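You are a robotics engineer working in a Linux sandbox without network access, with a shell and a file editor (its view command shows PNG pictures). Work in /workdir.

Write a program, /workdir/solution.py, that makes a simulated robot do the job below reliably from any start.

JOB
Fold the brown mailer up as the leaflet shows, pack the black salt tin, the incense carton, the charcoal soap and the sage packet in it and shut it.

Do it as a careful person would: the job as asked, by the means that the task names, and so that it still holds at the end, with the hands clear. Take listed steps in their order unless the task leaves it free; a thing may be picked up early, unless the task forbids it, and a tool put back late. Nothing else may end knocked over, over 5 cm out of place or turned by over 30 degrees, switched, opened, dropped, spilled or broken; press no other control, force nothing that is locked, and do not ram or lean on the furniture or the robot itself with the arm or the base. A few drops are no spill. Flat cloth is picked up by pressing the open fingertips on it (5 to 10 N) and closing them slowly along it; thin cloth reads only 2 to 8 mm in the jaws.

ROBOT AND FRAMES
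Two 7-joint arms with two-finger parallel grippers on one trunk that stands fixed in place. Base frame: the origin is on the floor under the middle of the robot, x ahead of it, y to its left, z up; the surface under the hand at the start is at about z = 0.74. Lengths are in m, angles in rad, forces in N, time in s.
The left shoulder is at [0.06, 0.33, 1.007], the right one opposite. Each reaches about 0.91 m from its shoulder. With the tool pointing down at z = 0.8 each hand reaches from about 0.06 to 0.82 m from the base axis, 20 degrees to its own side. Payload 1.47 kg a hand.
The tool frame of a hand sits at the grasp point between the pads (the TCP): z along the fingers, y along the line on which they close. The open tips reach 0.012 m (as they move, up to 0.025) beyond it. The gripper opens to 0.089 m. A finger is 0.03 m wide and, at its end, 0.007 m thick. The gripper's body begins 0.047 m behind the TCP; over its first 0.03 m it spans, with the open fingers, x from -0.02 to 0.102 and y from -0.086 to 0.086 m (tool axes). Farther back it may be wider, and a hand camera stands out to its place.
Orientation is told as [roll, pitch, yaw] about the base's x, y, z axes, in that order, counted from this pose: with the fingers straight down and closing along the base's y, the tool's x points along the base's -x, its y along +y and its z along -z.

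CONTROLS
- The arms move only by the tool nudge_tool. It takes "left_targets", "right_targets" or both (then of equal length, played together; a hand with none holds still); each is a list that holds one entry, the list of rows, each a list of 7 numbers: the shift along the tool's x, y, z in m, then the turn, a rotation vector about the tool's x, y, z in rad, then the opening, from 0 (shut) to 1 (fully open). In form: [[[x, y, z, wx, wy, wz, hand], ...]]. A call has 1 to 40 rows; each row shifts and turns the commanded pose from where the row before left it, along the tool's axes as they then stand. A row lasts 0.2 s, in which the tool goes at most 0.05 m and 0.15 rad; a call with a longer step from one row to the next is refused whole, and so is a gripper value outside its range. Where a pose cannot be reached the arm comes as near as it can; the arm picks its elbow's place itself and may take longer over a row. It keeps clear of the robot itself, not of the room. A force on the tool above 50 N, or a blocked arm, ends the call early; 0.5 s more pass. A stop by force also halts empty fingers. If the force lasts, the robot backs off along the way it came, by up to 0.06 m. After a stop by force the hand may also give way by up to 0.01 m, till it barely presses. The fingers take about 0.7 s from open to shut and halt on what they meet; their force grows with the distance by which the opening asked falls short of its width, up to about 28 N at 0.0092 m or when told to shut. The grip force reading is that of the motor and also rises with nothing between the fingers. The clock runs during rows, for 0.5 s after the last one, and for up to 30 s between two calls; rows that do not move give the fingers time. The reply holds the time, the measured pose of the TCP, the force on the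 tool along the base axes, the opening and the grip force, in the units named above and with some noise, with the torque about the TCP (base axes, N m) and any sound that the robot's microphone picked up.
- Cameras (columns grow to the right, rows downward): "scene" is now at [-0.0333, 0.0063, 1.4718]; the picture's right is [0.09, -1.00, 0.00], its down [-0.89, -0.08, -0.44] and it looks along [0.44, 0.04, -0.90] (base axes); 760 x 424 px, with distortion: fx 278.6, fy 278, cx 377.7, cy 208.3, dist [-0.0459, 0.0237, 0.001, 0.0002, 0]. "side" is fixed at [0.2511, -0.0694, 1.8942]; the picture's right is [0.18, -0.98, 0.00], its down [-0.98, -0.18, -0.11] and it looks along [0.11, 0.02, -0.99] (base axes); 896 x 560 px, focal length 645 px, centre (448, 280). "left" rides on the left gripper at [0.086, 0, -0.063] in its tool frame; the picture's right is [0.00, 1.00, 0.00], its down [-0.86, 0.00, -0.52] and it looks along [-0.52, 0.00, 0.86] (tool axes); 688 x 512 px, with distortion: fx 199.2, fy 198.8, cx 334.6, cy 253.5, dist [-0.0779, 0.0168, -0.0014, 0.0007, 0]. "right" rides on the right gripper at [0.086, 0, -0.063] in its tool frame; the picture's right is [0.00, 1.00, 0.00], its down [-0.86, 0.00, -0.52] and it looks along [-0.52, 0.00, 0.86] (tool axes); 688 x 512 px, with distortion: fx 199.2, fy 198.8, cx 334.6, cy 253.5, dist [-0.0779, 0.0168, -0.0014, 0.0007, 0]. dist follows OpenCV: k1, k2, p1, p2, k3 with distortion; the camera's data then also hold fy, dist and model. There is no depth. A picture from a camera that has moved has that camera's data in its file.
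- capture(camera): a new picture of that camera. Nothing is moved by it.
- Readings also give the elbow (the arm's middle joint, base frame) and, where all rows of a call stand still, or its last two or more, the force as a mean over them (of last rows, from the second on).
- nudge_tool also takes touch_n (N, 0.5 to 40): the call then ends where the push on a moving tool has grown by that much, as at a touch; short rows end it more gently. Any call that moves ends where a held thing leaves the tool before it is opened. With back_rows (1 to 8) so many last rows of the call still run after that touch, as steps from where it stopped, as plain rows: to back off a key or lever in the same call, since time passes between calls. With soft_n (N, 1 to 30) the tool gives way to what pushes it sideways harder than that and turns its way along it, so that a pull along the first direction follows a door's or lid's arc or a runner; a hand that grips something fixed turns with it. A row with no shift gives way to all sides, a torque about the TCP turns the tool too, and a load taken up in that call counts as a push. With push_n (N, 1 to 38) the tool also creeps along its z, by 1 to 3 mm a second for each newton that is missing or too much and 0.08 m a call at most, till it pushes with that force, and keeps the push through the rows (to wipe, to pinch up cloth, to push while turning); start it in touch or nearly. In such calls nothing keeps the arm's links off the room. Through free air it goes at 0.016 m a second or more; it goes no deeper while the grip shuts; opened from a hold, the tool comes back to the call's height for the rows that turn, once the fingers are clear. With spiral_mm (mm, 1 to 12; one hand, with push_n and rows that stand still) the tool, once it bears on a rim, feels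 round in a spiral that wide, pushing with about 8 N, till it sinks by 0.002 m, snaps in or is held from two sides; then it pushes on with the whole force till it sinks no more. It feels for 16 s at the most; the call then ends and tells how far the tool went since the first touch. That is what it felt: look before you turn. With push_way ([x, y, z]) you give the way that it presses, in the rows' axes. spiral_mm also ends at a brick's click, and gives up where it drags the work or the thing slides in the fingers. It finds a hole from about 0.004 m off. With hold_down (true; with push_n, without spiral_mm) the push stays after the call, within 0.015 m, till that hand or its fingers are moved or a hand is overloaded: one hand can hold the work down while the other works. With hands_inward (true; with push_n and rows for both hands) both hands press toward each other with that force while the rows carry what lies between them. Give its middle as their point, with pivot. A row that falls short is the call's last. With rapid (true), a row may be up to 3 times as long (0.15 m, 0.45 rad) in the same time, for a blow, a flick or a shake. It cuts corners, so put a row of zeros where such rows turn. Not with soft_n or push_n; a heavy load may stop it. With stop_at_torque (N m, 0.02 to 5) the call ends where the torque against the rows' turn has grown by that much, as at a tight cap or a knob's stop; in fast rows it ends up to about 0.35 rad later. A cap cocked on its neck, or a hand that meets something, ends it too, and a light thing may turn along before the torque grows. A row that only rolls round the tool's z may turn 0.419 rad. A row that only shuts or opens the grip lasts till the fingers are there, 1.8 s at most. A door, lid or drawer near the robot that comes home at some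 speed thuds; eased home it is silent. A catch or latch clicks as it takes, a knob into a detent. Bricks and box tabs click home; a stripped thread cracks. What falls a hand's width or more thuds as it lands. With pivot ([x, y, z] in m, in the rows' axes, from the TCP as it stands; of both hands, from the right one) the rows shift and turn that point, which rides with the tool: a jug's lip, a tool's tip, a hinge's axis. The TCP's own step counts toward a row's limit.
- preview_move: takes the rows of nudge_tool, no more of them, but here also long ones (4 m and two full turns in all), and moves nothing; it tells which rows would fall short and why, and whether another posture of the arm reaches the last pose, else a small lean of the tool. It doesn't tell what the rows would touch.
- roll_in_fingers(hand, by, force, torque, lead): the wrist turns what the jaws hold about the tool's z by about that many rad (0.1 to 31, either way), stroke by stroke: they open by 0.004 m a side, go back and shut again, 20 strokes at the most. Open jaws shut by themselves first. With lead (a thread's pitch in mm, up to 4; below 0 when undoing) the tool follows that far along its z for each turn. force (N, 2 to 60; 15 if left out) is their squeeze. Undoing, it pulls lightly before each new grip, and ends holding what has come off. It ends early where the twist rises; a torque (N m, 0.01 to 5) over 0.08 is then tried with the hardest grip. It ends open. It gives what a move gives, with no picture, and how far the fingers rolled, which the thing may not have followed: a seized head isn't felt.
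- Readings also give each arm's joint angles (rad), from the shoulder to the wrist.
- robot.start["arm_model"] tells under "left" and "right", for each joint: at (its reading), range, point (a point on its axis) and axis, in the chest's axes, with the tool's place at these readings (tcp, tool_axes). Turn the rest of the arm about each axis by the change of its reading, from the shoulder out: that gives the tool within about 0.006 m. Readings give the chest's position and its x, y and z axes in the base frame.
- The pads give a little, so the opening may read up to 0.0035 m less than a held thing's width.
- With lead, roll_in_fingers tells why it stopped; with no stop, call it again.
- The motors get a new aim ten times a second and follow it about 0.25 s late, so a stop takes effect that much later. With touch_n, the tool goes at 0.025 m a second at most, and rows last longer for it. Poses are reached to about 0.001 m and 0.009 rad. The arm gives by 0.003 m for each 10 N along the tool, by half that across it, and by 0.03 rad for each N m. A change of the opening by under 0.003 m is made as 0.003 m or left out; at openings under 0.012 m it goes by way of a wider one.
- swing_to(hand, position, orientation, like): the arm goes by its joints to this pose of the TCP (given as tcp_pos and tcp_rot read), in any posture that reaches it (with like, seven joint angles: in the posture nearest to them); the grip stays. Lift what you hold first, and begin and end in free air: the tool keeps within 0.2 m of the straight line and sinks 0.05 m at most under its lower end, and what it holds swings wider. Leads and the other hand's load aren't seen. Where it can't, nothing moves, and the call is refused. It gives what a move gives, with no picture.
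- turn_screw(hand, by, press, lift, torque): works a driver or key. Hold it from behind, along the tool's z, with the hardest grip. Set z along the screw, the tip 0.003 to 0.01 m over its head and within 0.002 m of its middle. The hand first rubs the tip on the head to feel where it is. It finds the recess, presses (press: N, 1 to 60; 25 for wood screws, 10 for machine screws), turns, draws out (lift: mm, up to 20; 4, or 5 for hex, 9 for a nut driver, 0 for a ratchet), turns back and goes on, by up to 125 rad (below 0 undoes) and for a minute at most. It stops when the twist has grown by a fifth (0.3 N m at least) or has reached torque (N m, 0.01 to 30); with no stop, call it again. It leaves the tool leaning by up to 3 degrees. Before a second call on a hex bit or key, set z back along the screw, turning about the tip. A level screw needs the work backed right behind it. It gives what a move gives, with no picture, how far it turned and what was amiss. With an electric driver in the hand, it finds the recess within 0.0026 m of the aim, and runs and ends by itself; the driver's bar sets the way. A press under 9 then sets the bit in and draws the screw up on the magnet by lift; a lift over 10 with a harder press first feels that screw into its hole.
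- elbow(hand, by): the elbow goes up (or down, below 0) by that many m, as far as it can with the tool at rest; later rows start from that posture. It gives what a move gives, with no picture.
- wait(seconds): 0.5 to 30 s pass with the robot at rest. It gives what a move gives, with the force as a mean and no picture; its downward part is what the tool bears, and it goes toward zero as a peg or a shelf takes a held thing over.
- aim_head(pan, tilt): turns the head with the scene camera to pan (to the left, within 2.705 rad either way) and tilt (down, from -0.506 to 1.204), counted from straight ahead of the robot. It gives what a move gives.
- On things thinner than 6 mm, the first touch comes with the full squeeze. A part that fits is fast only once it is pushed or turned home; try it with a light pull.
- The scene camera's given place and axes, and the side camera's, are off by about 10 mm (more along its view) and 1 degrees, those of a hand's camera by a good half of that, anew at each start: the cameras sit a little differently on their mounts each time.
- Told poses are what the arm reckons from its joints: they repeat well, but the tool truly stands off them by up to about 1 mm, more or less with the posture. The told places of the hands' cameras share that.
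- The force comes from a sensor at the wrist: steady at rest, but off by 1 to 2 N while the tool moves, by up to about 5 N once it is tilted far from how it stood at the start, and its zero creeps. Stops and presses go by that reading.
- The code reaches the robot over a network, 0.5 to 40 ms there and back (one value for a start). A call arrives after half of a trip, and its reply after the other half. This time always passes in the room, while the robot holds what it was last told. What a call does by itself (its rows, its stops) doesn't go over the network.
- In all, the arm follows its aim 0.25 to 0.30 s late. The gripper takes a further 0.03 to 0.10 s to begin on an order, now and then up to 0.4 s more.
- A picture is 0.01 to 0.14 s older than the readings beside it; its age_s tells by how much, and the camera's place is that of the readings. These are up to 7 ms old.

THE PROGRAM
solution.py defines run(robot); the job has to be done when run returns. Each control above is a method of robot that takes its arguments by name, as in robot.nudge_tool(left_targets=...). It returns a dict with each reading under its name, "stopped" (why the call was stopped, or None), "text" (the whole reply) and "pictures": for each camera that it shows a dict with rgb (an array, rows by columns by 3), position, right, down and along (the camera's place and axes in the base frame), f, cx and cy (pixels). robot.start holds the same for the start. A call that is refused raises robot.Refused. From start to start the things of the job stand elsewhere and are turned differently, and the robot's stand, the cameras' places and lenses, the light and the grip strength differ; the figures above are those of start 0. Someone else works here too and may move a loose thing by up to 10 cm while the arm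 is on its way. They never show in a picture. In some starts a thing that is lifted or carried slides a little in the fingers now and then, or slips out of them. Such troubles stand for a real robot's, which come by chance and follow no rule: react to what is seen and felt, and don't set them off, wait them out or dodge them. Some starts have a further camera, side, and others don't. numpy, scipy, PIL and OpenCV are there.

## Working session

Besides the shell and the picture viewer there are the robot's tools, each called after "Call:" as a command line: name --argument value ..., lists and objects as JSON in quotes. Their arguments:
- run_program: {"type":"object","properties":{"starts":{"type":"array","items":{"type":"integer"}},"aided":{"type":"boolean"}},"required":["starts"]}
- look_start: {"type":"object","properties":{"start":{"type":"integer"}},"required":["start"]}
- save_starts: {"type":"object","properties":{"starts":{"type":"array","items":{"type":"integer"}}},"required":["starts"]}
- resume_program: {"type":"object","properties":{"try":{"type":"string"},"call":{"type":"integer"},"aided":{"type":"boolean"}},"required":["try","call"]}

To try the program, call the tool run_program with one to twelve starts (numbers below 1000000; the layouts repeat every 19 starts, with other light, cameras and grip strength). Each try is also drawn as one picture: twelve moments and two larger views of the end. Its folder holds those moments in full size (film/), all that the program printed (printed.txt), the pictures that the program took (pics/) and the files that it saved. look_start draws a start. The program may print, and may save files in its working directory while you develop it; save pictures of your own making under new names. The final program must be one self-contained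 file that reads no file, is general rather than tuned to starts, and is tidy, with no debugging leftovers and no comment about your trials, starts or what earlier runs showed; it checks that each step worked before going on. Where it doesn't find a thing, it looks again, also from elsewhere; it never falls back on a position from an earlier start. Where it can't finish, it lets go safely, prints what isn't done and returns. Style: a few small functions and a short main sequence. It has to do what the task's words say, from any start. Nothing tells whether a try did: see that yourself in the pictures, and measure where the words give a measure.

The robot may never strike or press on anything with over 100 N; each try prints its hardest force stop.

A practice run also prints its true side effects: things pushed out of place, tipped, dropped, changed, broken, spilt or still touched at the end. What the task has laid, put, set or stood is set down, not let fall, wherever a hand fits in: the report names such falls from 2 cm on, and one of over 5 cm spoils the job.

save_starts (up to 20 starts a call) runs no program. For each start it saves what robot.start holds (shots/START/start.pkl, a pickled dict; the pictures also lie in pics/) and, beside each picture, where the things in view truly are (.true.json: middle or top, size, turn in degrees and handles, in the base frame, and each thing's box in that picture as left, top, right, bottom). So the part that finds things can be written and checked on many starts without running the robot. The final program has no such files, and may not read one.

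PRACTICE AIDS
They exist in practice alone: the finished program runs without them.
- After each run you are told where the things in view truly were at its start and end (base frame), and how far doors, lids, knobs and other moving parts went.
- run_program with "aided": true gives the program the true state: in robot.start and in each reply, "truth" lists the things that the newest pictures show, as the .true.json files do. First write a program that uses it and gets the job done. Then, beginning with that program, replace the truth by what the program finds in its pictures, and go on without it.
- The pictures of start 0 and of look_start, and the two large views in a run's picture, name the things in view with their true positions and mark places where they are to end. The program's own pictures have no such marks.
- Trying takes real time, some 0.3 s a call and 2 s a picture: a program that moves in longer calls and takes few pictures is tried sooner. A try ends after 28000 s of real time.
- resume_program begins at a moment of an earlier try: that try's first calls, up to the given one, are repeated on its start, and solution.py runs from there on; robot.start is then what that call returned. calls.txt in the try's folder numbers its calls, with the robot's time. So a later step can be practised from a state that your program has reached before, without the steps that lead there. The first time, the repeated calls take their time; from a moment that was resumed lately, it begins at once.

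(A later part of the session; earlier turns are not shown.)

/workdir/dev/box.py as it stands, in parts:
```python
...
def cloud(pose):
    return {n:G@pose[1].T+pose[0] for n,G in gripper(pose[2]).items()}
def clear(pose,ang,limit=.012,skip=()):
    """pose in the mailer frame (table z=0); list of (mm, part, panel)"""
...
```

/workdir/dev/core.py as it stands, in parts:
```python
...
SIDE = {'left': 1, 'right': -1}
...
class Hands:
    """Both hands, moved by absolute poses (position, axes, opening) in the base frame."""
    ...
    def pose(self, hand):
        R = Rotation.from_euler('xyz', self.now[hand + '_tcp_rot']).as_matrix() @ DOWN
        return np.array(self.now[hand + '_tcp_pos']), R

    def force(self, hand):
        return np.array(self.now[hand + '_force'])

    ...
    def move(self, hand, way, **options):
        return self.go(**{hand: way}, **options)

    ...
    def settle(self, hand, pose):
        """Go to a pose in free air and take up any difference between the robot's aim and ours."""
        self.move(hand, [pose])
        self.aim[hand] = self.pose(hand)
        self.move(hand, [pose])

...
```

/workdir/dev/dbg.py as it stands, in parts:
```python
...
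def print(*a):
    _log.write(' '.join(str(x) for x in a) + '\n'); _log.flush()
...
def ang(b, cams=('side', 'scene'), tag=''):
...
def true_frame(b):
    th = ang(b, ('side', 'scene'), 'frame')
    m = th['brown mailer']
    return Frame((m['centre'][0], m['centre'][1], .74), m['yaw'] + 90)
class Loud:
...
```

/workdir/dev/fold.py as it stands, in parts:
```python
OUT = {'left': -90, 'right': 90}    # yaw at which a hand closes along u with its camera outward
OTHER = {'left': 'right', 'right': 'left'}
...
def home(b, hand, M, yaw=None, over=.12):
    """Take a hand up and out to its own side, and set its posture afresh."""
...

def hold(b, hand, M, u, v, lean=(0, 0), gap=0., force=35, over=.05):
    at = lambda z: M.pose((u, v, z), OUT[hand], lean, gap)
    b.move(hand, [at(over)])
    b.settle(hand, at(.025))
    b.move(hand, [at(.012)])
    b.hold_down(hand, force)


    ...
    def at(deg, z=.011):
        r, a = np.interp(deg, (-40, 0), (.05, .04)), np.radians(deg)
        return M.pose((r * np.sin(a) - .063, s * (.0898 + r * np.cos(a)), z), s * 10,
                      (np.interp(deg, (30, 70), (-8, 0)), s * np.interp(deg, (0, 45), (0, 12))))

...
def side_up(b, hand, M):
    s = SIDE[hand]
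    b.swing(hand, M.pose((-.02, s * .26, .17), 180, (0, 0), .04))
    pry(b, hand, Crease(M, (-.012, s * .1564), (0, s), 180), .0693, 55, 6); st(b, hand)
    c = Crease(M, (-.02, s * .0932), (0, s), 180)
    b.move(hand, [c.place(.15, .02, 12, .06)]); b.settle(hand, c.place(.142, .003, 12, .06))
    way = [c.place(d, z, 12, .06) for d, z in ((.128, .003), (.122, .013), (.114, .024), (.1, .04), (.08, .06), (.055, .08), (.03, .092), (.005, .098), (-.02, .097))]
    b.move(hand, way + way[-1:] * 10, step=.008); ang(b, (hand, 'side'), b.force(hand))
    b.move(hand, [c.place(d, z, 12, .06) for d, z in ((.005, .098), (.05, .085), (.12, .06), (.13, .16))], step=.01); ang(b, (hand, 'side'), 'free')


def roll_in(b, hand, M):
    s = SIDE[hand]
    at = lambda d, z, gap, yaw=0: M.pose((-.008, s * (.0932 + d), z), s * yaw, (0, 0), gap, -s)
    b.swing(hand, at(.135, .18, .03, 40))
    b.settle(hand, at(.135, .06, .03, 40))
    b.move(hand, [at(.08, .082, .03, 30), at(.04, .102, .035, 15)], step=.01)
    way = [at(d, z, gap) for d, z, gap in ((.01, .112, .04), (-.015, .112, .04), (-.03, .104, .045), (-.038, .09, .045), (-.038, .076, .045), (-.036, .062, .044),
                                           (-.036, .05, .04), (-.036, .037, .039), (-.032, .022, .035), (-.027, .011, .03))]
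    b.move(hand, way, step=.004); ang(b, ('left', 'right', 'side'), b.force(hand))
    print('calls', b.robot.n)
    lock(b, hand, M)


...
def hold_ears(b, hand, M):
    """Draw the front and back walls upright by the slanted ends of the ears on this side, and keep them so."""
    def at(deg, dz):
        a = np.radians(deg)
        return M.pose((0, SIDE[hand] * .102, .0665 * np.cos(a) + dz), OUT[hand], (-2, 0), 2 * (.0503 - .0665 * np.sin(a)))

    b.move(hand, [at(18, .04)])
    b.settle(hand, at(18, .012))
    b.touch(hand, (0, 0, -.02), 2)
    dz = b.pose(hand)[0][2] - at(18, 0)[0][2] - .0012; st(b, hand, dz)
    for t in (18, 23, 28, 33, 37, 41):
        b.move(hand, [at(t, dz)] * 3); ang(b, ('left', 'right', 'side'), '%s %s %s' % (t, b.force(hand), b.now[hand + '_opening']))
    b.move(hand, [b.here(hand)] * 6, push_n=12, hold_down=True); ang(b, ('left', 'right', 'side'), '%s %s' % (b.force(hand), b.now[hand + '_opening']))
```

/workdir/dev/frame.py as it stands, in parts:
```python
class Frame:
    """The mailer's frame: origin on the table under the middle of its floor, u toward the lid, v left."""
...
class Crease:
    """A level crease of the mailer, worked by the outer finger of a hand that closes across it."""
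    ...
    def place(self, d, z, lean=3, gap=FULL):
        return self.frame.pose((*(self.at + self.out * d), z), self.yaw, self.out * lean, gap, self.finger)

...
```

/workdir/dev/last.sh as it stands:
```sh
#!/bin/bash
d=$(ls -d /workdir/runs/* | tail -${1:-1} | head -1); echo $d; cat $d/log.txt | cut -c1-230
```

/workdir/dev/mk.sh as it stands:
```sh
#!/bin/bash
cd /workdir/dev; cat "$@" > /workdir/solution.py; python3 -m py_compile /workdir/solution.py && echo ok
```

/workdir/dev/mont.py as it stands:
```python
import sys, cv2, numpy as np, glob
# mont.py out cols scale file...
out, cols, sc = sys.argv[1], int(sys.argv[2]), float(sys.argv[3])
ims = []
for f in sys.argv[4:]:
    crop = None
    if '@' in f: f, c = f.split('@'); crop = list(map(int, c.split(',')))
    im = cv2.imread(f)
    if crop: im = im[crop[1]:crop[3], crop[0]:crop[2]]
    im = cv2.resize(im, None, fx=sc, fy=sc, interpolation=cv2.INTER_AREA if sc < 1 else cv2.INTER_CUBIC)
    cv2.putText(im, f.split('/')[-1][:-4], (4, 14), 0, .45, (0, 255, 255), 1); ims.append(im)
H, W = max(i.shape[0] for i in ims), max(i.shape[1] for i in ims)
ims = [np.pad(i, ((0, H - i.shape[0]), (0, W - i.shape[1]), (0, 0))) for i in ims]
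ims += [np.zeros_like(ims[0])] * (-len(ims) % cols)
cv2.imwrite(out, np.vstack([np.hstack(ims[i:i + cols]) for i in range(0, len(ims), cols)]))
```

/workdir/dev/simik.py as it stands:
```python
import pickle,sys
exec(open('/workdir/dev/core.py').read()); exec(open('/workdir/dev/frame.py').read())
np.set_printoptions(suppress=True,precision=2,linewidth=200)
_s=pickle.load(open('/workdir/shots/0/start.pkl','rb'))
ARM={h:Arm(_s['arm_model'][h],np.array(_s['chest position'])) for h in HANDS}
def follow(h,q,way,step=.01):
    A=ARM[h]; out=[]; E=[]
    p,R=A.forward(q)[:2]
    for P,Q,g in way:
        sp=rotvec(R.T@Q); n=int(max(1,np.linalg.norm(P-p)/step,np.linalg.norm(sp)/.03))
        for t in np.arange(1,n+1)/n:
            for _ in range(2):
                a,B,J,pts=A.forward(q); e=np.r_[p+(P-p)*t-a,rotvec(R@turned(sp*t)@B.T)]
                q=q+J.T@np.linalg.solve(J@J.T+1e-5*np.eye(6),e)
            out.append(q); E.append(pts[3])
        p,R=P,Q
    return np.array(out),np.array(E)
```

View /workdir/tmp/m.png

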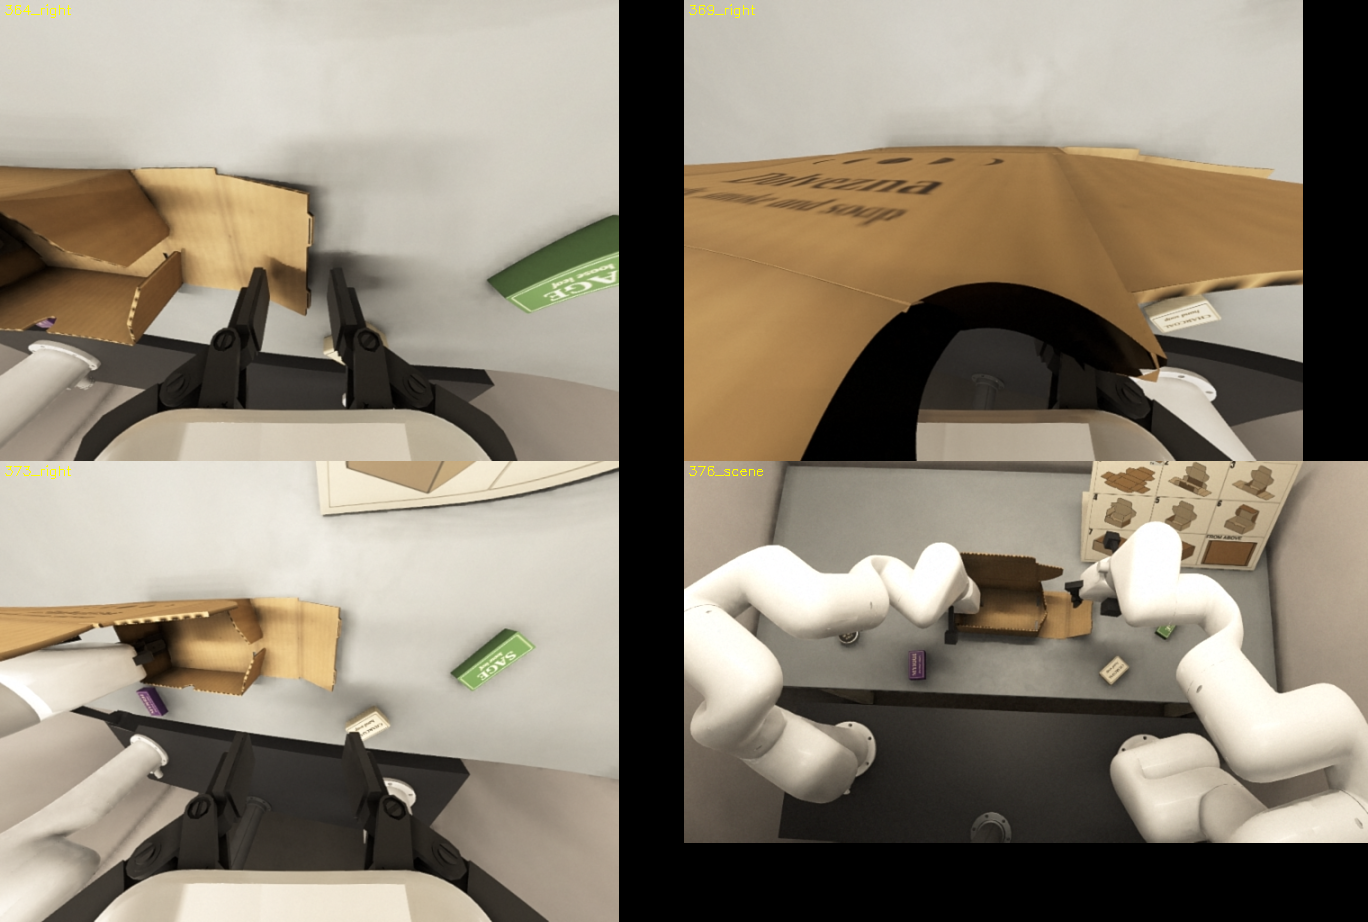

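```bash
cd /workdir/dev; grep -E "^(free|\[|t )" ../runs/031_start9/log.txt | tail -16 | cut -c1-200; cat > ../tmp/c1.py <<'EOF'
exec(open('/workdir/dev/simik.py').read()); from box import *
M=Frame((0,0,0),0)
A=dict(fw=72,bw=72,l=4,tf=11,lfe=73,lbe=73,rfe=73,rbe=73,low=50,lwt=25,liw=14)
for v in (.03,.04,.05):
  for lean in (0,8):
    print(v,lean,clear(M.pose((-.003,v,.003),0,(0,lean),0),A,.02,skip=('base',)))
c=Crease(M,(-.02,-.0932),(0,-1),180)
from scipy.spatial import cKDTree as T
H=np.vstack(list(cloud(M.pose((-.003,.04,.003),0,(0,8),0)).values()))
for d,z in ((.03,.092),(.005,.098),(-.013,.097)):
    P=c.place(d,z,12,0); X=np.vstack(list(cloud(P).values()))
    print(d,T(H).query(X)[0].min(), clear(P,dict(A,bw=80),.02))
A.update(row=50,rwt=25,riw=14)
for v in (.06,.098):
  print(clear(M.pose((0,-v,.07),90,(-2,0),.06),A,.02))
EOF
PYTHONPATH=. python3 ../tmp/c1.py
```

```text
free M [0.394, 0.006, 0.742] -92.0 0 bw=71.9 fw=79.6 lbe=73.1 lfe=-1 rbe=-1.2 rfe=-1 riw=0.3 rwt=-0.3
free M [0.394, 0.006, 0.742] -92.0 0 bw=71.9 fw=76.7 lbe=73.1 lfe=73.4 rbe=-1.2 rfe=-1 riw=0.3 rwt=-0.3
free M [0.394, 0.006, 0.742] -92.0 0 bw=71.9 fw=76.7 lbe=73.1 lfe=73.3 rbe=73.1 rfe=-1 rwt=-0.3
free M [0.394, 0.006, 0.742] -92.0 0 bw=71.9 fw=77.9 lbe=73.1 lfe=73.3 rbe=73.1 rfe=73.1 rwt=-0.3
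t 6.1 N 5.7 F [0.  5.7 0.2] M [0.396, 0.008, 0.741] -92.0 0 bw=71.8 fw=77.7 lfe=73.3 liw=2.6 low=0.3 lwt=2.7 rbe=73 rfe=73.1 rwt=-0.3
t 12.2 N 6.2 F [1.1 6.2 0.5] M [0.396, 0.008, 0.741] -92.0 0 bw=71.8 fw=77.7 lfe=73.3 liw=5.6 low=0.4 lwt=5.6 rbe=73 rfe=73.1 rwt=-0.3
t 18.3 N 5.9 F [-0.5  5.9  0.9] M [0.396, 0.008, 0.741] -92.0 0 bw=71.8 fw=77.7 lfe=73.3 liw=8.3 low=0.6 lwt=8.4 rbe=73 rfe=73 rwt=-0.3
t 24.4 N 6.8 F [-0.8  6.9  1.4] M [0.396, 0.008, 0.741] -92.0 0 bw=71.8 fw=77.7 lfe=73.3 liw=11.4 low=0.8 lwt=11.4 rbe=73 rfe=73 rwt=-0.3
t 30.6 N 6.2 F [-0.7  6.3  1.6] M [0.396, 0.008, 0.741] -92.0 0 bw=71.8 fw=77.7 lfe=73.3 liw=14.1 low=1.1 lwt=14.2 rbe=73 rfe=73 rwt=-0.3
t 36.7 N 5.3 F [-1.2  5.4  1.7] M [0.396, 0.008, 0.741] -92.0 0 bw=71.8 fw=77.7 lfe=73.3 liw=17.2 low=0.8 lwt=18.2 rbe=73 rfe=73 rwt=-0.3
t 42.8 N 5.3 F [-0.8  5.1  2.3] M [0.396, 0.008, 0.741] -92.0 0 bw=71.8 fw=77.7 lfe=73.3 liw=21.2 lwt=21.8 rbe=73 rfe=73 rwt=-0.3
t 48.9 N 6.0 F [-0.7  5.4  3.3] M [0.396, 0.008, 0.741] -92.0 0 bw=71.8 fw=77.7 lfe=73.3 liw=27.3 lwt=23.1 rbe=73 rfe=73 rwt=-0.3
t 55.0 N 6.8 F [-2.   5.3  4.6] M [0.396, 0.008, 0.741] -92.0 0 bw=71.8 fw=77.7 lfe=73.3 liw=33.4 lwt=23.1 rbe=73 rfe=73 rwt=-0.3
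free M [0.396, 0.008, 0.741] -92.0 0 bw=71.8 fw=77.7 lfe=73.3 liw=13.1 lwt=8.5 rbe=73 rfe=73 rwt=-0.3
[0.5 1.2 1. ] M [0.396, 0.008, 0.741] -92.0 0 bw=69.8 fw=73.6 lfe=88.5 liw=23.5 low=87 lwt=18.8 rbe=73 rfe=73 rwt=-0.3
free M [0.396, 0.008, 0.741] -92.0 0 bw=69.8 fw=73.6 liw=14.1 l=3.3 rbe=73 rfe=73 rlw=-1 rwt=-0.3Traceback (most recent call last):
  File "/workdir/dev/../tmp/c1.py", line 1, in <module>
    exec(open('/workdir/dev/simik.py').read()); from box import *
    ~~~~^^^^^^^^^^^^^^^^^^^^^^^^^^^^^^^^^^^^^^
  File "<string>", line 2, in <module>
  File "<string>", line 1, in <module>
ModuleNotFoundError: No module named 'cv2'
```

```bash
cd /workdir/dev; echo $PYTHONPATH; PYTHONPATH=$PYTHONPATH:/workdir/dev python3 ../tmp/c1.py; cat > py <<'EOF'
#!/bin/bash
PYTHONPATH=$PYTHONPATH:/workdir/dev exec python3 "$@"
EOF
chmod +x py
```

```text
0.03 0 fing+/table=3 fing-/table=3
0.03 8 fing+/table=2 fing-/table=3 body/lfe=15 knuck+/lfe=15 body/lbe=17 cam/fw=17 knuck+/lbe=17
0.04 0 fing+/table=3 fing-/table=3 knuck+/lfe=14 knuck+/lbe=15 body/lfe=18
0.04 8 fing+/table=2 fing-/table=3 knuck+/lfe=5 body/lfe=7 knuck+/lbe=8 body/lbe=10 cam/fw=17
0.05 0 fing+/table=3 fing-/table=3 knuck+/lfe=4 knuck+/lbe=8 body/lfe=14 body/lbe=16
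0.05 8 knuck+/lfe=0 fing+/table=2 fing-/table=3 knuck+/lbe=5 body/lfe=7 body/lbe=9 cam/fw=17 body/liw=18
0.03 0.09686147505530923 cam/rlw=17
0.005 0.07293622748136463 cam/rlw=13 cam/l=14 cam/tf=16
-0.013 0.055001608345310114 cam/tf=0 cam/l=6 cam/rlw=9
knuck-/l=18 knuck-/rlw=18
fing+/rfe=3 fing-/rbe=6 knuck-/l=18 knuck-/rlw=18
```

```bash
cd /workdir/dev; python3 - <<'EOF'
s=open('fold.py').read()
a=s.index("    c = Crease(M, (-.02, s * .0932), (0, s), 180)"); e=s.index("def roll_in")
s=s[:a]+'''    at = lambda d, z: M.pose((-.025, s * (.0932 + d), z), 180, (np.interp(d, (0, .1), (-8, 0)), s * 12))
    b.move(hand, [at(.16, .03)]); b.settle(hand, at(.142, .004))
    way = [at(d, z) for d, z in ((.128, .004), (.122, .013), (.114, .024), (.1, .04), (.08, .06), (.055, .08), (.03, .092), (.005, .098), (-.02, .097))]
    b.move(hand, way + way[-1:] * 10, step=.008); ang(b, (hand, OTHER[hand], 'side'), b.force(hand))
    b.move(hand, [at(d, z) for d, z in ((.005, .098), (.05, .085), (.12, .06), (.13, .16))], step=.01); ang(b, (hand, OTHER[hand], 'side'), 'free')


def hold_floor(b, hand, M):
    s = SIDE[hand]
    home(b, hand, M, s * 40, over=.17)
    b.move(hand, [M.pose((-.01, s * .05, .17))])
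    hold(b, hand, M, -.003, s * .03, over=.1, yaw=0)


'''+s[e:]
s=s.replace("force=35, over=.05):\n    at = lambda z: M.pose((u, v, z), OUT[hand], lean, gap)","force=35, over=.05, yaw=None):\n    at = lambda z: M.pose((u, v, z), OUT[hand] if yaw is None else yaw, lean, gap)")
s=s.replace("SIDE[hand] * .102, .0665","SIDE[hand] * v, .0665").replace("def at(deg, dz):\n        a = np.radians(deg)\n        return M.pose((0,","def at(deg, dz, v=.098):\n        a = np.radians(deg)\n        return M.pose((0,")
s=s.replace("    b.move(hand, [at(18, .04)])\n","    b.move(hand, [at(18, .1, .07), at(18, .03, .07), at(18, .02)])\n")
open('fold.py','w').write(s)
EOF
cat > e17.py <<'EOF'
def run(robot):
    b = Hands(Loud(robot)); M = true_frame(b)
    home(b, 'right', M, over=.17)
    hold_floor(b, 'left', M); M = true_frame(b)
    side_up(b, 'right', M)
    home(b, 'right', M); home(b, 'left', M, 40, over=.17)
    print('calls', b.robot.n)
    hold_ears(b, 'right', true_frame(b))
    print('calls', b.robot.n)
    roll_in(b, 'left', true_frame(b))
    home(b, 'right', M, -40, over=.17); M = true_frame(b)
    print('calls', b.robot.n)
    roll_in(b, 'right', M)
    print('calls', b.robot.n)
EOF
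./mk.sh core.py dbg.py frame.py fold.py e17.py
```

```text
ok
```

Call:
resume_program --try "031_start9" --call 230 --aided true

```text
start 9: the program ran to its end; ended at 441 s after 146 calls; force stops 0; side effects: order box right side is still touched; picture: runs/037_start9/film.png
truly, at the start (base frame, m): brown mailer middle [0.398, 0.009, 0.741], turned -92.0 degrees; black salt tin middle [0.326, 0.359, 0.749], turned -58.0 degrees; brown mailer inside top [0.402, 0.009, 0.743], turned -92.0 degrees; incense carton middle [0.258, 0.19, 0.749], turned 6.0 degrees; charcoal soap middle [0.264, -0.26, 0.749], turned 136.0 degrees; sage packet middle [0.381, -0.389, 0.749], turned 146.0 degrees; leaflet middle [0.625, -0.392, 0.873], turned -91.0 degrees; brown mailer left outer wall middle [0.402, 0.134, 0.741], turned to -0.0 degrees (shut 90.0, open 0.0); brown mailer left back ear middle [0.489, 0.121, 0.741], turned to 0.0 degrees (shut 90.0, open 0.0); brown mailer left wall top middle [0.404, 0.169, 0.741], turned to 0.0 degrees (shut 90.0, open 0.0); brown mailer left inner wall middle [0.405, 0.203, 0.741], turned to 0.0 degrees (shut 90.0, open 0.0); brown mailer right lid wing middle [0.569, -0.103, 0.741], turned to 0.0 degrees (shut 90.0, open 0.0); brown mailer right back ear middle [0.48, -0.109, 0.741], turned to 0.0 degrees (shut 90.0, open 0.0); brown mailer left front ear middle [0.315, 0.127, 0.741], turned to -0.0 degrees (shut 90.0, open 0.0); brown mailer back wall middle [0.486, 0.006, 0.741], turned to -0.0 degrees (shut 90.0, open 0.0); brown mailer left lid wing middle [0.576, 0.108, 0.741], turned to 0.0 degrees (shut 90.0, open 0.0)
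truly, at the end (base frame, m): brown mailer middle [0.411, -0.155, 0.742], turned -87.0 degrees; black salt tin middle [0.326, 0.359, 0.749], turned -58.0 degrees; brown mailer inside top [0.415, -0.155, 0.743], turned -87.0 degrees; incense carton middle [0.258, 0.19, 0.749], turned 6.0 degrees; charcoal soap middle [0.264, -0.26, 0.749], turned 136.0 degrees; sage packet middle [0.381, -0.389, 0.749], turned 146.0 degrees; brown mailer right outer wall middle [0.417, -0.28, 0.741], turned to 0.0 degrees (shut 90.0, open 0.0); brown mailer right front ear middle [0.371, -0.26, 0.776], turned to 57.3 degrees (shut 90.0, open 0.0); brown mailer right back ear middle [0.46, -0.253, 0.777], turned to 64.5 degrees (shut 90.0, open 0.0); brown mailer right wall top middle [0.419, -0.314, 0.742], turned to 7.4 degrees (shut 90.0, open 0.0); brown mailer right inner wall middle [0.421, -0.346, 0.755], turned to 16.5 degrees (shut 90.0, open 0.0); brown mailer left inner wall middle [0.402, 0.013, 0.807], turned to 12.5 degrees (shut 90.0, open 0.0); brown mailer left wall top middle [0.403, -0.007, 0.779], turned to 8.8 degrees (shut 90.0, open 0.0); brown mailer front wall middle [0.346, -0.158, 0.771], turned to 73.6 degrees (shut 90.0, open 0.0); brown mailer back wall middle [0.477, -0.151, 0.772], turned to 71.8 degrees (shut 90.0, open 0.0); brown mailer right lid wing middle [0.508, -0.255, 0.854], turned to -1.5 degrees (shut 90.0, open 0.0)
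truly, parts that move: brown mailer left outer wall turns from 90 (shut) to 0 (open) degrees: -0 at the start, -0 to 42.4 on the way, 34.1 at the end; brown mailer left back ear turns from 90 (shut) to 0 (open) degrees: 0 at the start, 0 to 73.1 on the way, 72.8 at the end; brown mailer left wall top turns from 90 (shut) to 0 (open) degrees: 0 at the start, 0 to 11 on the way, 8.8 at the end; brown mailer left inner wall turns from 90 (shut) to 0 (open) degrees: 0 at the start, 0 to 14.7 on the way, 12.5 at the end; brown mailer right lid wing turns from 90 (shut) to 0 (open) degrees: 0 at the start, -1.5 to 0 on the way, -1.5 at the end; brown mailer right back ear turns from 90 (shut) to 0 (open) degrees: 0 at the start, 0 to 93.2 on the way, 64.5 at the end; brown mailer left front ear turns from 90 (shut) to 0 (open) degrees: -0 at the start, -0 to 73.3 on the way, 73 at the end; brown mailer back wall turns from 90 (shut) to 0 (open) degrees: -0 at the start, -0 to 90.9 on the way, 71.8 at the end
```

```bash
cd /workdir; dev/last.sh | grep -v -E '^(load|t )' | sed 's/M \[.*\] -92.0 0//'
```

```text
/workdir/runs/037_start9
frame  bw=69.8 fw=73.6 liw=14.1 l=3.3 rbe=73 rfe=73 rlw=-1 rwt=-0.3
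  SHORT right [ 0.3841 -0.0576  0.8908] [ -4.9  -4.3 -19.2] [0.367, -0.056, 0.33, 2.335, 0.026, 0.857, 2.283] None
frame  bw=69.8 fw=73.6 lbe=73.1 lfe=73.3 liw=14.1 low=42.4 lwt=10.3 l=3.3 rbe=73 rfe=73
free  bw=69.8 fw=73.6 lbe=73.1 lfe=73.3 low=42.4 lwt=10.3 rfe=73 riw=15.8 row=0.3 rwt=6.6
 r [ 0.3762 -0.2089  0.7917] err [ 0.7 -0.3 -0.5] F [0.4, 0.2, 0.2] op 0.04 ely -0.321 j7 0.173
[ 0.7 -1.1  1.3]  bw=69.4 fw=72.4 lbe=73.1 lfe=73.3 low=42.4 rbe=93.2 rfe=93 riw=26.8 row=91.2 rwt=14.7
free  bw=69.4 fw=72.4 lbe=73.1 lfe=73.3 liw=14.1 low=42.4 lwt=10.2 l=3.3 rfe=73.1 riw=17
  SHORT left [0.389  0.0427 0.8893] [ -4.8   4.4 -20.7] [0.475, -0.005, 0.243, 2.285, 0.002, 0.864, -2.461] None
calls 63
frame  fw=72.5 lfe=73.3 liw=14.1 llw=-0.4 low=42.3 lwt=10.2 rfe=73 riw=17 rlw=-1 row=46.8 rwt=7.8
-0.0010270863389451256 r [ 0.3899 -0.0904  0.8244] err [0. 0. 0.] F [0.2, 0.3, 0.4] op 0.0596 ely -0.2959 j7 2.286
18 [0.8 0.2 1.8] 0.0596 M [0.394, 0.007, 0.741] -93.0 0 bw=69.7 fw=75.3 liw=14.1 l=3.3 rbe=72.5 rfe=70.9 riw=17 rlw=-1 row=42.9 rwt=7.8
23 [ 0.1 -0.2  0.5] 0.0472  bw=71.5 fw=80 liw=14.1 l=3.1 rbe=72.5 rfe=71 riw=16.9 rlw=-1 row=34.7 rwt=7.7
28 [ 0.2 -0.4  2.8] 0.0372  bw=75 fw=79.9 l=3.1 rbe=72.6 rfe=71.1 riw=16.9 rlw=-1 row=35 rwt=7.7 tf=11.1
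33 [-0.6 -0.5  4.1] 0.0272  bw=78.6 fw=80.2 l=3 rbe=72.6 rfe=71.1 riw=16.9 rlw=-1 row=34.5 rwt=7.7 tf=11.1
37 [ 0.  -1.   4.2] 0.02  bw=79.3 fw=79.6 l=3 rbe=72.2 rfe=70.9 riw=16.8 rlw=-1 row=35.5 rwt=7.6 tf=11.1
41 [ 0.2 -0.1  0.1] 0.0136  bw=77.7 fw=79.4 l=3 rbe=72.3 rfe=70.8 riw=16.8 rlw=-1 row=35.5 rwt=7.6 tf=11.1
[-2.6 -1.2  8.7] 0.0132 M [0.4, 0.01, 0.743] -92.0 1 bw=87.6 fw=75.8 l=3 rbe=69.6 rfe=63.4 riw=16.7 rlw=-1 row=14.5 rwt=7.5 tf=11.1
calls 97
frame M [0.4, 0.01, 0.743] -92.0 1 bw=87.7 fw=75.8 l=3 rbe=69.6 rfe=63.4 riw=16.7 rlw=-1 row=14.4 rwt=7.5 tf=11.1
[0.  0.2 0.3] M [0.41, -0.163, 0.741] -86.0 0 bw=72 fw=73.6 lbe=72.8 lfe=73.1 liw=12.6 llw=-0.4 low=23.2 lwt=8.9 l=2 rfe=58.6 row=18.5
calls 108
[-0.1  0.1 -0.1] 0.0099 0.1 M [0.41, -0.163, 0.741] -86.0 0 bw=72 fw=73.6 lbe=72.8 lfe=73.1 liw=12.5 llw=-0.4 low=33.5 lwt=8.8 l=2 rfe=58.6
[-0.1  0.  -0.1] 0.0 20.0 M [0.41, -0.163, 0.741] -86.0 0 bw=72 fw=73.6 lbe=72.8 lfe=73.1 liw=12.5 llw=-0.4 low=33.5 lwt=8.8 l=2 rfe=58.6
[-0.0083  0.0894 -0.0007] [-7.7  4.9 19.9] 0.0 19.8 M [0.41, -0.163, 0.741] -86.0 0 bw=72 fw=73.6 lbe=72.8 lfe=73.1 liw=12.5 llw=-0.4 low=33.5 lwt=8.8 l=2 rfe=58.6
  SHORT right [ 0.3917 -0.0918  0.9099] [  0.5  -0.6 -18.4] [0.321, -0.159, 0.304, 2.388, 0.03, 0.876, 2.21] None
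frame M [0.41, -0.163, 0.741] -86.0 0 bw=71.9 fw=73.7 lbe=72.8 lfe=73.1 liw=12.5 llw=-0.4 low=33.5 lwt=8.8 l=2 rfe=58.6 rlw=-1.5 tf=11.1
calls 125
[ 0.3 -0.1  0.3] M [0.411, -0.154, 0.741] -87.0 0 bw=71.8 fw=73.6 liw=12.5 lwt=8.8 rbe=64.5 rfe=54.9 riw=16.6 rlw=-1.5 row=19 rwt=7.4
calls 134
[ 0.2 -0.1  0.1] 0.0099 0.0 M [0.411, -0.155, 0.741] -87.0 0 bw=71.8 fw=73.6 liw=12.5 lwt=8.8 rbe=64.5 rfe=57.2 riw=16.6 rlw=-1.5 row=19 rwt=7.4
[ 0.3  0.  -0.1] 0.0 18.6 M [0.411, -0.155, 0.741] -87.0 0 bw=71.8 fw=73.6 liw=12.5 lwt=8.8 rbe=64.5 rfe=57.2 riw=16.6 rlw=-1.5 row=19 rwt=7.4
[-0.0079 -0.0908  0.002 ] [-7.3 -4.2 20.2] 0.0 18.2 M [0.411, -0.155, 0.742] -87.0 0 bw=71.8 fw=73.6 liw=12.5 lwt=8.8 rbe=64.5 rfe=57.3 riw=16.5 rlw=-1.5 rwt=7.4
calls 146
```

```bash
cd /workdir; p=runs/037_start9/pics; ls $p | grep png | tr '\n' ' ' | cut -c300-900
```

```text
 333_scene.png 339_left.png 340_right.png 341_side.png 343_left.png 344_right.png 345_side.png 347_left.png 348_right.png 349_side.png 351_left.png 352_right.png 353_side.png 355_left.png 356_right.png 357_side.png 359_left.png 360_right.png 361_side.png 363_left.png 364_right.png 365_side.png 366_side.png 367_scene.png 374_left.png 375_right.png 376_side.png 378_left.png 379_right.png 380_side.png 383_left.png 384_right.png 385_side.png 387_left.png 388_right.png 389_side.png 393_side.png 394_scene.png 401_left.png 402_right.png 403_side.png 405_left.png 406_right.png 407_side.png 409_left.png
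```

```bash
cd /workdir; p=runs/037_start9/pics; c=@170,110,520,400; python3 dev/mont.py tmp/m.png 3 1.2 $p/340_right.png$c $p/344_right.png$c $p/352_right.png$c $p/360_right.png$c $p/364_right.png$c $p/339_left.png@300,150,650,440
```

```text
(no output)
```

View /workdir/tmp/m.png

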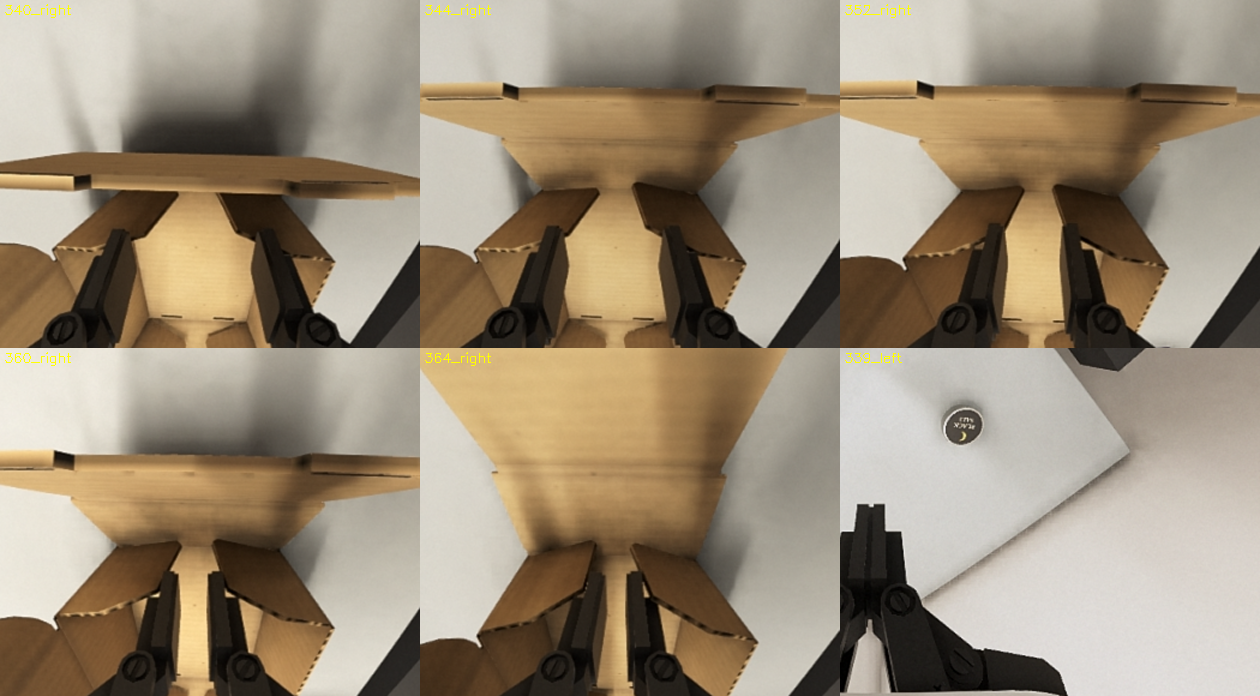

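```bash
cd /workdir; grep -o -h -E "[lr][bf]e=[0-9.]+" runs/02[5-9]*/log.txt runs/03[01]*/log.txt | awk -F= '$2>74' | sort | uniq -c | sort -k2 | tr '\n' ' '; echo; cat runs/032_start9/log.txt | grep -v -E '^(load|t )' | sed 's/M \[.*\] -92.0 0//' | head -14; cat runs/031_start9/printed.txt | head; grep -n "" runs/031_start9/log.txt | grep -E "calls|top|free" | cut -c1-200
```

```text
      1 lbe=108.6       1 lbe=108.9       1 lbe=122.3       1 lbe=124.8       1 lbe=135.7       1 lbe=138.2       1 lbe=144.3       1 lbe=150.6       4 lbe=74.8       1 lbe=74.9       9 lbe=76       3 lbe=76.1      17 lbe=76.3       1 lbe=77.8       1 lbe=78.4       1 lbe=80.5       1 lbe=80.7       1 lbe=83.5       1 lbe=84.6       1 lbe=87.4      10 lbe=87.8       1 lbe=88.1       1 lbe=88.9       1 lbe=89       1 lbe=89.1       4 lbe=89.2       1 lbe=90.2       1 lbe=91       1 lbe=93.9       1 lfe=109       1 lfe=127.7       1 lfe=137.1       1 lfe=144.4       1 lfe=145.7       1 lfe=152.3       1 lfe=159.4      12 lfe=75.4       4 lfe=75.5       3 lfe=76.1       1 lfe=76.9       1 lfe=80.7       1 lfe=83.2       1 lfe=84.1       1 lfe=87.6       1 lfe=88.3       1 lfe=88.4       2 lfe=88.5       1 lfe=88.6       1 lfe=89       2 lfe=89.2       3 lfe=89.3       2 lfe=90.5       1 lfe=92.8       1 lfe=93.2       1 rbe=76.6       1 rbe=76.7       1 rfe=78.3 
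frame  bw=69.8 fw=73.6 liw=14.1 l=3.3 rbe=73 rfe=73 rlw=-1 rwt=-0.3
  SHORT right [ 0.3821 -0.0587  0.8305] [ -6.9  -5.4 -19.5] [0.372, 0.066, 0.326, 2.403, -0.035, 0.675, 2.328] None
frame  bw=69.8 fw=73.6 liw=14.1 lwt=10.3 l=3.3 rbe=73 rfe=73 rlw=-1 rwt=-0.3
-0.0010270863389451256 r [ 0.3902 -0.0946  0.8244] err [0. 0. 0.] F [-0.2, -0.1, 0.5] op 0.0601 ely -0.2981 j7 2.269
18 [0.1 0.2 1.4] 0.0601  bw=70.1 fw=76.6 liw=14.1 l=3.3 rbe=72.6 rfe=72.3 rlw=-1 rwt=-0.3
23 [-0.1 -0.4  0.6] 0.0496  bw=73.9 fw=79.2 liw=14.1 l=3.2 rbe=72.2 rfe=71.3 rlw=-1 rwt=-0.3
28 [-0.2 -0.4  1.4] 0.0368  bw=79.1 fw=80.2 liw=14.1 l=3.2 rbe=72.3 rfe=71.3 rlw=-1 rwt=-0.3
33 [-0.2 -0.4  2.4] 0.0267  bw=81.4 fw=80.4 liw=14.1 l=3.1 rbe=72.2 rfe=71.3 rlw=-1 rwt=-0.3
37 [-0.8 -0.5  3.5] 0.0209  bw=81.3 fw=78.5 liw=14.1 l=3 rbe=72 rfe=70.7 rlw=-1 rwt=-0.3
41 [-0.8 -0.1  2.9] 0.0127  bw=85.5 fw=78.3 liw=14.1 l=3 rbe=71.9 rfe=70.6 rlw=-1 rwt=-0.3
[ 1.1 -2.4 10.4] 0.0127  bw=88.1 fw=83.4 liw=14.1 l=1.6 rbe=72.8 rfe=71.4 rlw=-1 rwt=-0.3
calls 38
frame  bw=88.1 fw=83.4 liw=14.1 l=1.6 rbe=72.8 rfe=71.4 rlw=-1 rwt=-0.3
0.01 0.112 [-0.1  0.7  0.1] 0.0388  bw=90.6 fw=87.1 lfe=87.9 liw=19.3 llw=-0.4 low=76.5 lwt=15 rbe=72.7 rfe=71.2 rlw=-3 row=0.4 rwt=-0.3
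Traceback (most recent call last):
  File "solution.py", line 413, in run
    roll_in(b, 'left', true_frame(b))
    ~~~~~~~^^^^^^^^^^^^^^^^^^^^^^^^^^
  File "solution.py", line 392, in roll_in
    b.move(hand, [at(-.014, .12, .022)], step=.01); ang(b, ('left', 'right', 'side'), 'free')
14:free M [0.4, 0.01, 0.741] -92.0 0 fw=13
18:top M [0.4, 0.01, 0.741] -92.0 0 fw=141 lfe=-12.6 rfe=-12.6
19:free M [0.4, 0.01, 0.741] -92.0 0 fw=80 lfe=-1 rfe=-1
34:free M [0.402, 0.011, 0.742] -92.0 0 fw=79.9 tf=11
37:top M [0.394, 0.006, 0.741] -92.0 0 bw=137 fw=79.8 l=15.2 rbe=-3.1 rfe=-1 riw=0.3 rwt=-0.3 tf=13.3
38:free M [0.394, 0.006, 0.742] -92.0 0 bw=77.4 fw=79.6 l=4.3 rbe=-1.2 rfe=-1 riw=0.3 rwt=-0.3 tf=11.2
39:calls 116
42:free M [0.394, 0.006, 0.742] -92.0 0 bw=71.9 fw=79.6 lbe=73.1 lfe=-1 rbe=-1.2 rfe=-1 riw=0.3 rwt=-0.3
44:free M [0.394, 0.006, 0.742] -92.0 0 bw=71.9 fw=76.7 lbe=73.1 lfe=73.4 rbe=-1.2 rfe=-1 riw=0.3 rwt=-0.3
45:  #141 nudge: stopped in row 2 (right hand): the held thing left the tool; the commanded pose is now the measured one
49:free M [0.394, 0.006, 0.742] -92.0 0 bw=71.9 fw=76.7 lbe=73.1 lfe=73.3 rbe=73.1 rfe=-1 rwt=-0.3
51:free M [0.394, 0.006, 0.742] -92.0 0 bw=71.9 fw=77.9 lbe=73.1 lfe=73.3 rbe=73.1 rfe=73.1 rwt=-0.3
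52:  #179 nudge: stopped in row 2 (left hand): the held thing left the tool; the commanded pose is now the measured one
53:calls 182
56:calls 194
68:free M [0.396, 0.008, 0.741] -92.0 0 bw=71.8 fw=77.7 lfe=73.3 liw=13.1 lwt=8.5 rbe=73 rfe=73 rwt=-0.3
71:free M [0.396, 0.008, 0.741] -92.0 0 bw=69.8 fw=73.6 liw=14.1 l=3.3 rbe=73 rfe=73 rlw=-1 rwt=-0.3
72:calls 230
87:  #289 nudge: stopped in row 2 (right hand): the force on the tool passed its limit at 50 N (the readings are from after the stop); the commanded pose is now the measured one
```

```bash
cd /workdir; grep -h -E "[lr][bf]e=(1[0-9][0-9]|7[4-9]|8[0-9])" runs/02[5-9]*/log.txt runs/030*/log.txt | sed 's/M \[.*\] -[0-9.]* 0//' | cut -c1-150 | awk '!s[$0]++' | head -50
```

```text
60  bw=91.1 fw=79.6 lbe=80.5 lfe=-1.1 rbe=-1.3
100  bw=77.9 fw=79.6 lbe=124.8 lfe=-1.1 rbe=-1.3 rfe=-1.1
115  bw=73.4 fw=79.6 lbe=138.2 lfe=-1.1 rbe=-1.3 rfe=-1.1
free  bw=70.1 fw=79.6 lbe=78.4 rbe=-1.3 rfe=-1.1
125  bw=67.3 fw=79.6 lbe=144.3 lfe=-1.1 rbe=-1.3 rfe=-1.1
free  bw=67 fw=79.6 lbe=83.5 rbe=-1.3 rfe=-1.1
135  bw=66.9 fw=79.6 lbe=150.6 lfe=-1.1 rbe=-1.3 rfe=-1.1
free  bw=67 fw=79.6 lbe=87.8 lfe=-1.1 rbe=-1.3 rfe=-1.1
0  bw=67 fw=90 lbe=87.8 lfe=17.2 rbe=-1.3 rfe=-1.1
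60  bw=67 fw=91.7 lbe=87.8 lfe=84.1 liw=0.3 low=-0.3 lwt=0.4 rbe=-1.3 rfe=-1.1
100  bw=67 fw=88.9 lbe=87.8 lfe=137.1 lwt=0.4 rbe=-1.3 rfe=-1.1
115  bw=67 fw=77.6 lbe=87.8 lfe=145.7 lwt=0.4 rbe=-1.3 rfe=-1.1
free  bw=67 fw=75 lbe=87.8 lfe=83.2 liw=0.3 lwt=0.4 rbe=-1.3 rfe=-1.1
125  bw=67 fw=73.4 lbe=87.8 lfe=152.3 lwt=0.4 rbe=-1.3 rfe=-1.1
free  bw=67 fw=73.2 lbe=87.8 lfe=88.5 liw=0.3 lwt=0.4 rbe=-1.3 rfe=-1.1
135  bw=67 fw=70.2 lbe=87.8 lfe=159.4 lwt=0.4 rbe=-1.3 rfe=-1.1
free  bw=67 fw=70.1 lbe=87.8 lfe=93.2 liw=0.3 lwt=0.4 rbe=-1.2 rfe=-1.1
free  bw=71.9 fw=79.6 lbe=74.9 rbe=-1.3 rfe=-1.1
free  bw=71.9 fw=79.6 lbe=74.8 lfe=59.5 lwt=0.3 rbe=-1.3 rfe=-1.1 riw=0.4 rwt=-0.3
frame  bw=71.7 fw=79.7 lbe=74.8 lfe=59.5 riw=0.3
free  bw=70.7 fw=79.6 lfe=59.4 rbe=76.7 rfe=-1.1 riw=0.3 rwt=-0.3
free  bw=70.7 fw=76.1 lbe=74.8 lfe=59.4 rbe=76.6 rfe=78.3 riw=0.3 rwt=-0.3
end  bw=70.6 fw=75.8 lbe=74.8 lfe=59.4 l=5.7
60 [ 0.6  1.  -0.2]  bw=91.1 fw=79.6 lbe=80.7 lfe=-1.1 rbe=-1.3
84 [-0.4  0.6  0.9]  bw=85.4 fw=79.6 lbe=108.6 lfe=-1.1 rbe=-1.3 rfe=-1.1
96 [-0.3  0.3  0.7]  bw=80.8 fw=79.6 lbe=122.3 lfe=-1.1 rbe=-1.3 rfe=-1.1
112 [-0.2  0.3  0.3]  bw=75 fw=79.6 lbe=135.7 lfe=-1.1 rbe=-1.3 rfe=-1.1
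free  bw=71.9 fw=79.6 lbe=76.3 rbe=-1.3 rfe=-1.1
-15 [-0.7 -0.5  0.7]  bw=71.9 fw=82.5 lbe=76.3 lfe=3.5 rbe=-1.3 rfe=-1.1
0 [-1.8  1.2  0.3]  bw=71.9 fw=86.6 lbe=76.3 lfe=18.3 rbe=-1.3 rfe=-1.1
12 [-1.3  0.3  0.8]  bw=71.9 fw=87.1 lbe=76.3 lfe=27.6 rbe=-1.3 rfe=-1.1
24 [-1.1  0.8  1.1]  bw=71.9 fw=87.1 lbe=76.3 lfe=40.2 rbe=-1.3 rfe=-1.1
36 [-1.1  1.5  0.2]  bw=71.9 fw=87.1 lbe=76.3 lfe=50.6 rbe=-1.3 rfe=-1.1
48 [-1.7  0.5  0.5]  bw=71.9 fw=87.1 lbe=76.3 lfe=63.7 rbe=-1.3 rfe=-1.1
60 [0.1 0.9 0.8]  bw=71.9 fw=86.6 lbe=76.3 lfe=76.9 rbe=-1.3 rfe=-1.1
72 [-0.6  1.2 -0.1]  bw=71.9 fw=85.4 lbe=76.3 lfe=92.8 rbe=-1.3 rfe=-1.1
84 [-0.2  1.9  0.3]  bw=71.9 fw=84.8 lbe=76.3 lfe=109 rbe=-1.3 rfe=-1.1
96 [0.5 1.4 0.6]  bw=71.9 fw=81.8 lbe=76.3 lfe=127.7 rbe=-1.3 rfe=-1.1
112 [0.4 1.3 0.7]  bw=71.9 fw=77.4 lbe=76.3 lfe=144.4 rbe=-1.3 rfe=-1.1
free  bw=71.9 fw=76.1 lbe=76.3 lfe=80.7 rbe=-1.3 rfe=-1.1
free  bw=71.4 fw=79.6 lbe=76.3 rbe=-1.3 rfe=-1.1
free  bw=71.4 fw=76.1 lbe=76.3 lfe=76.1 rbe=-1.3 rfe=-1.1
frame  bw=71.4 fw=76.1 lbe=76.3 lfe=76.1 rbe=-1.3 rfe=-1.1
frame  bw=71.3 fw=75.9 lbe=76.3 lfe=76.1 l=5.9
free  bw=77.9 fw=76.1 lbe=76.1 lfe=75.5 llw=-0.5 lwt=0.3 rbe=24.6
free  bw=77.9 fw=75.5 lbe=76.1 lfe=75.5 lwt=0.3 rbe=24.6 rfe=-1.1
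frame  bw=77.9 fw=75.5 lbe=76.1 lfe=75.5 llw=-0.5 lwt=0.3 l=6.1 rlw=37.6 tf=11.2
frame  bw=77.5 fw=75.8 lfe=75.5 l=6.1 rbe=24.6 rfe=-1.1 rlw=37.6
t 6.7 N -0.6 F [ 0.4 -0.9  2.3]  bw=75.4 fw=75.8 lfe=75.4 l=5.7 rbe=24.5 rfe=-1.1
free  bw=75.4 fw=75.8 lbe=76 lfe=75.4 l=5.7 rbe=24.5 rfe=-1.1
```

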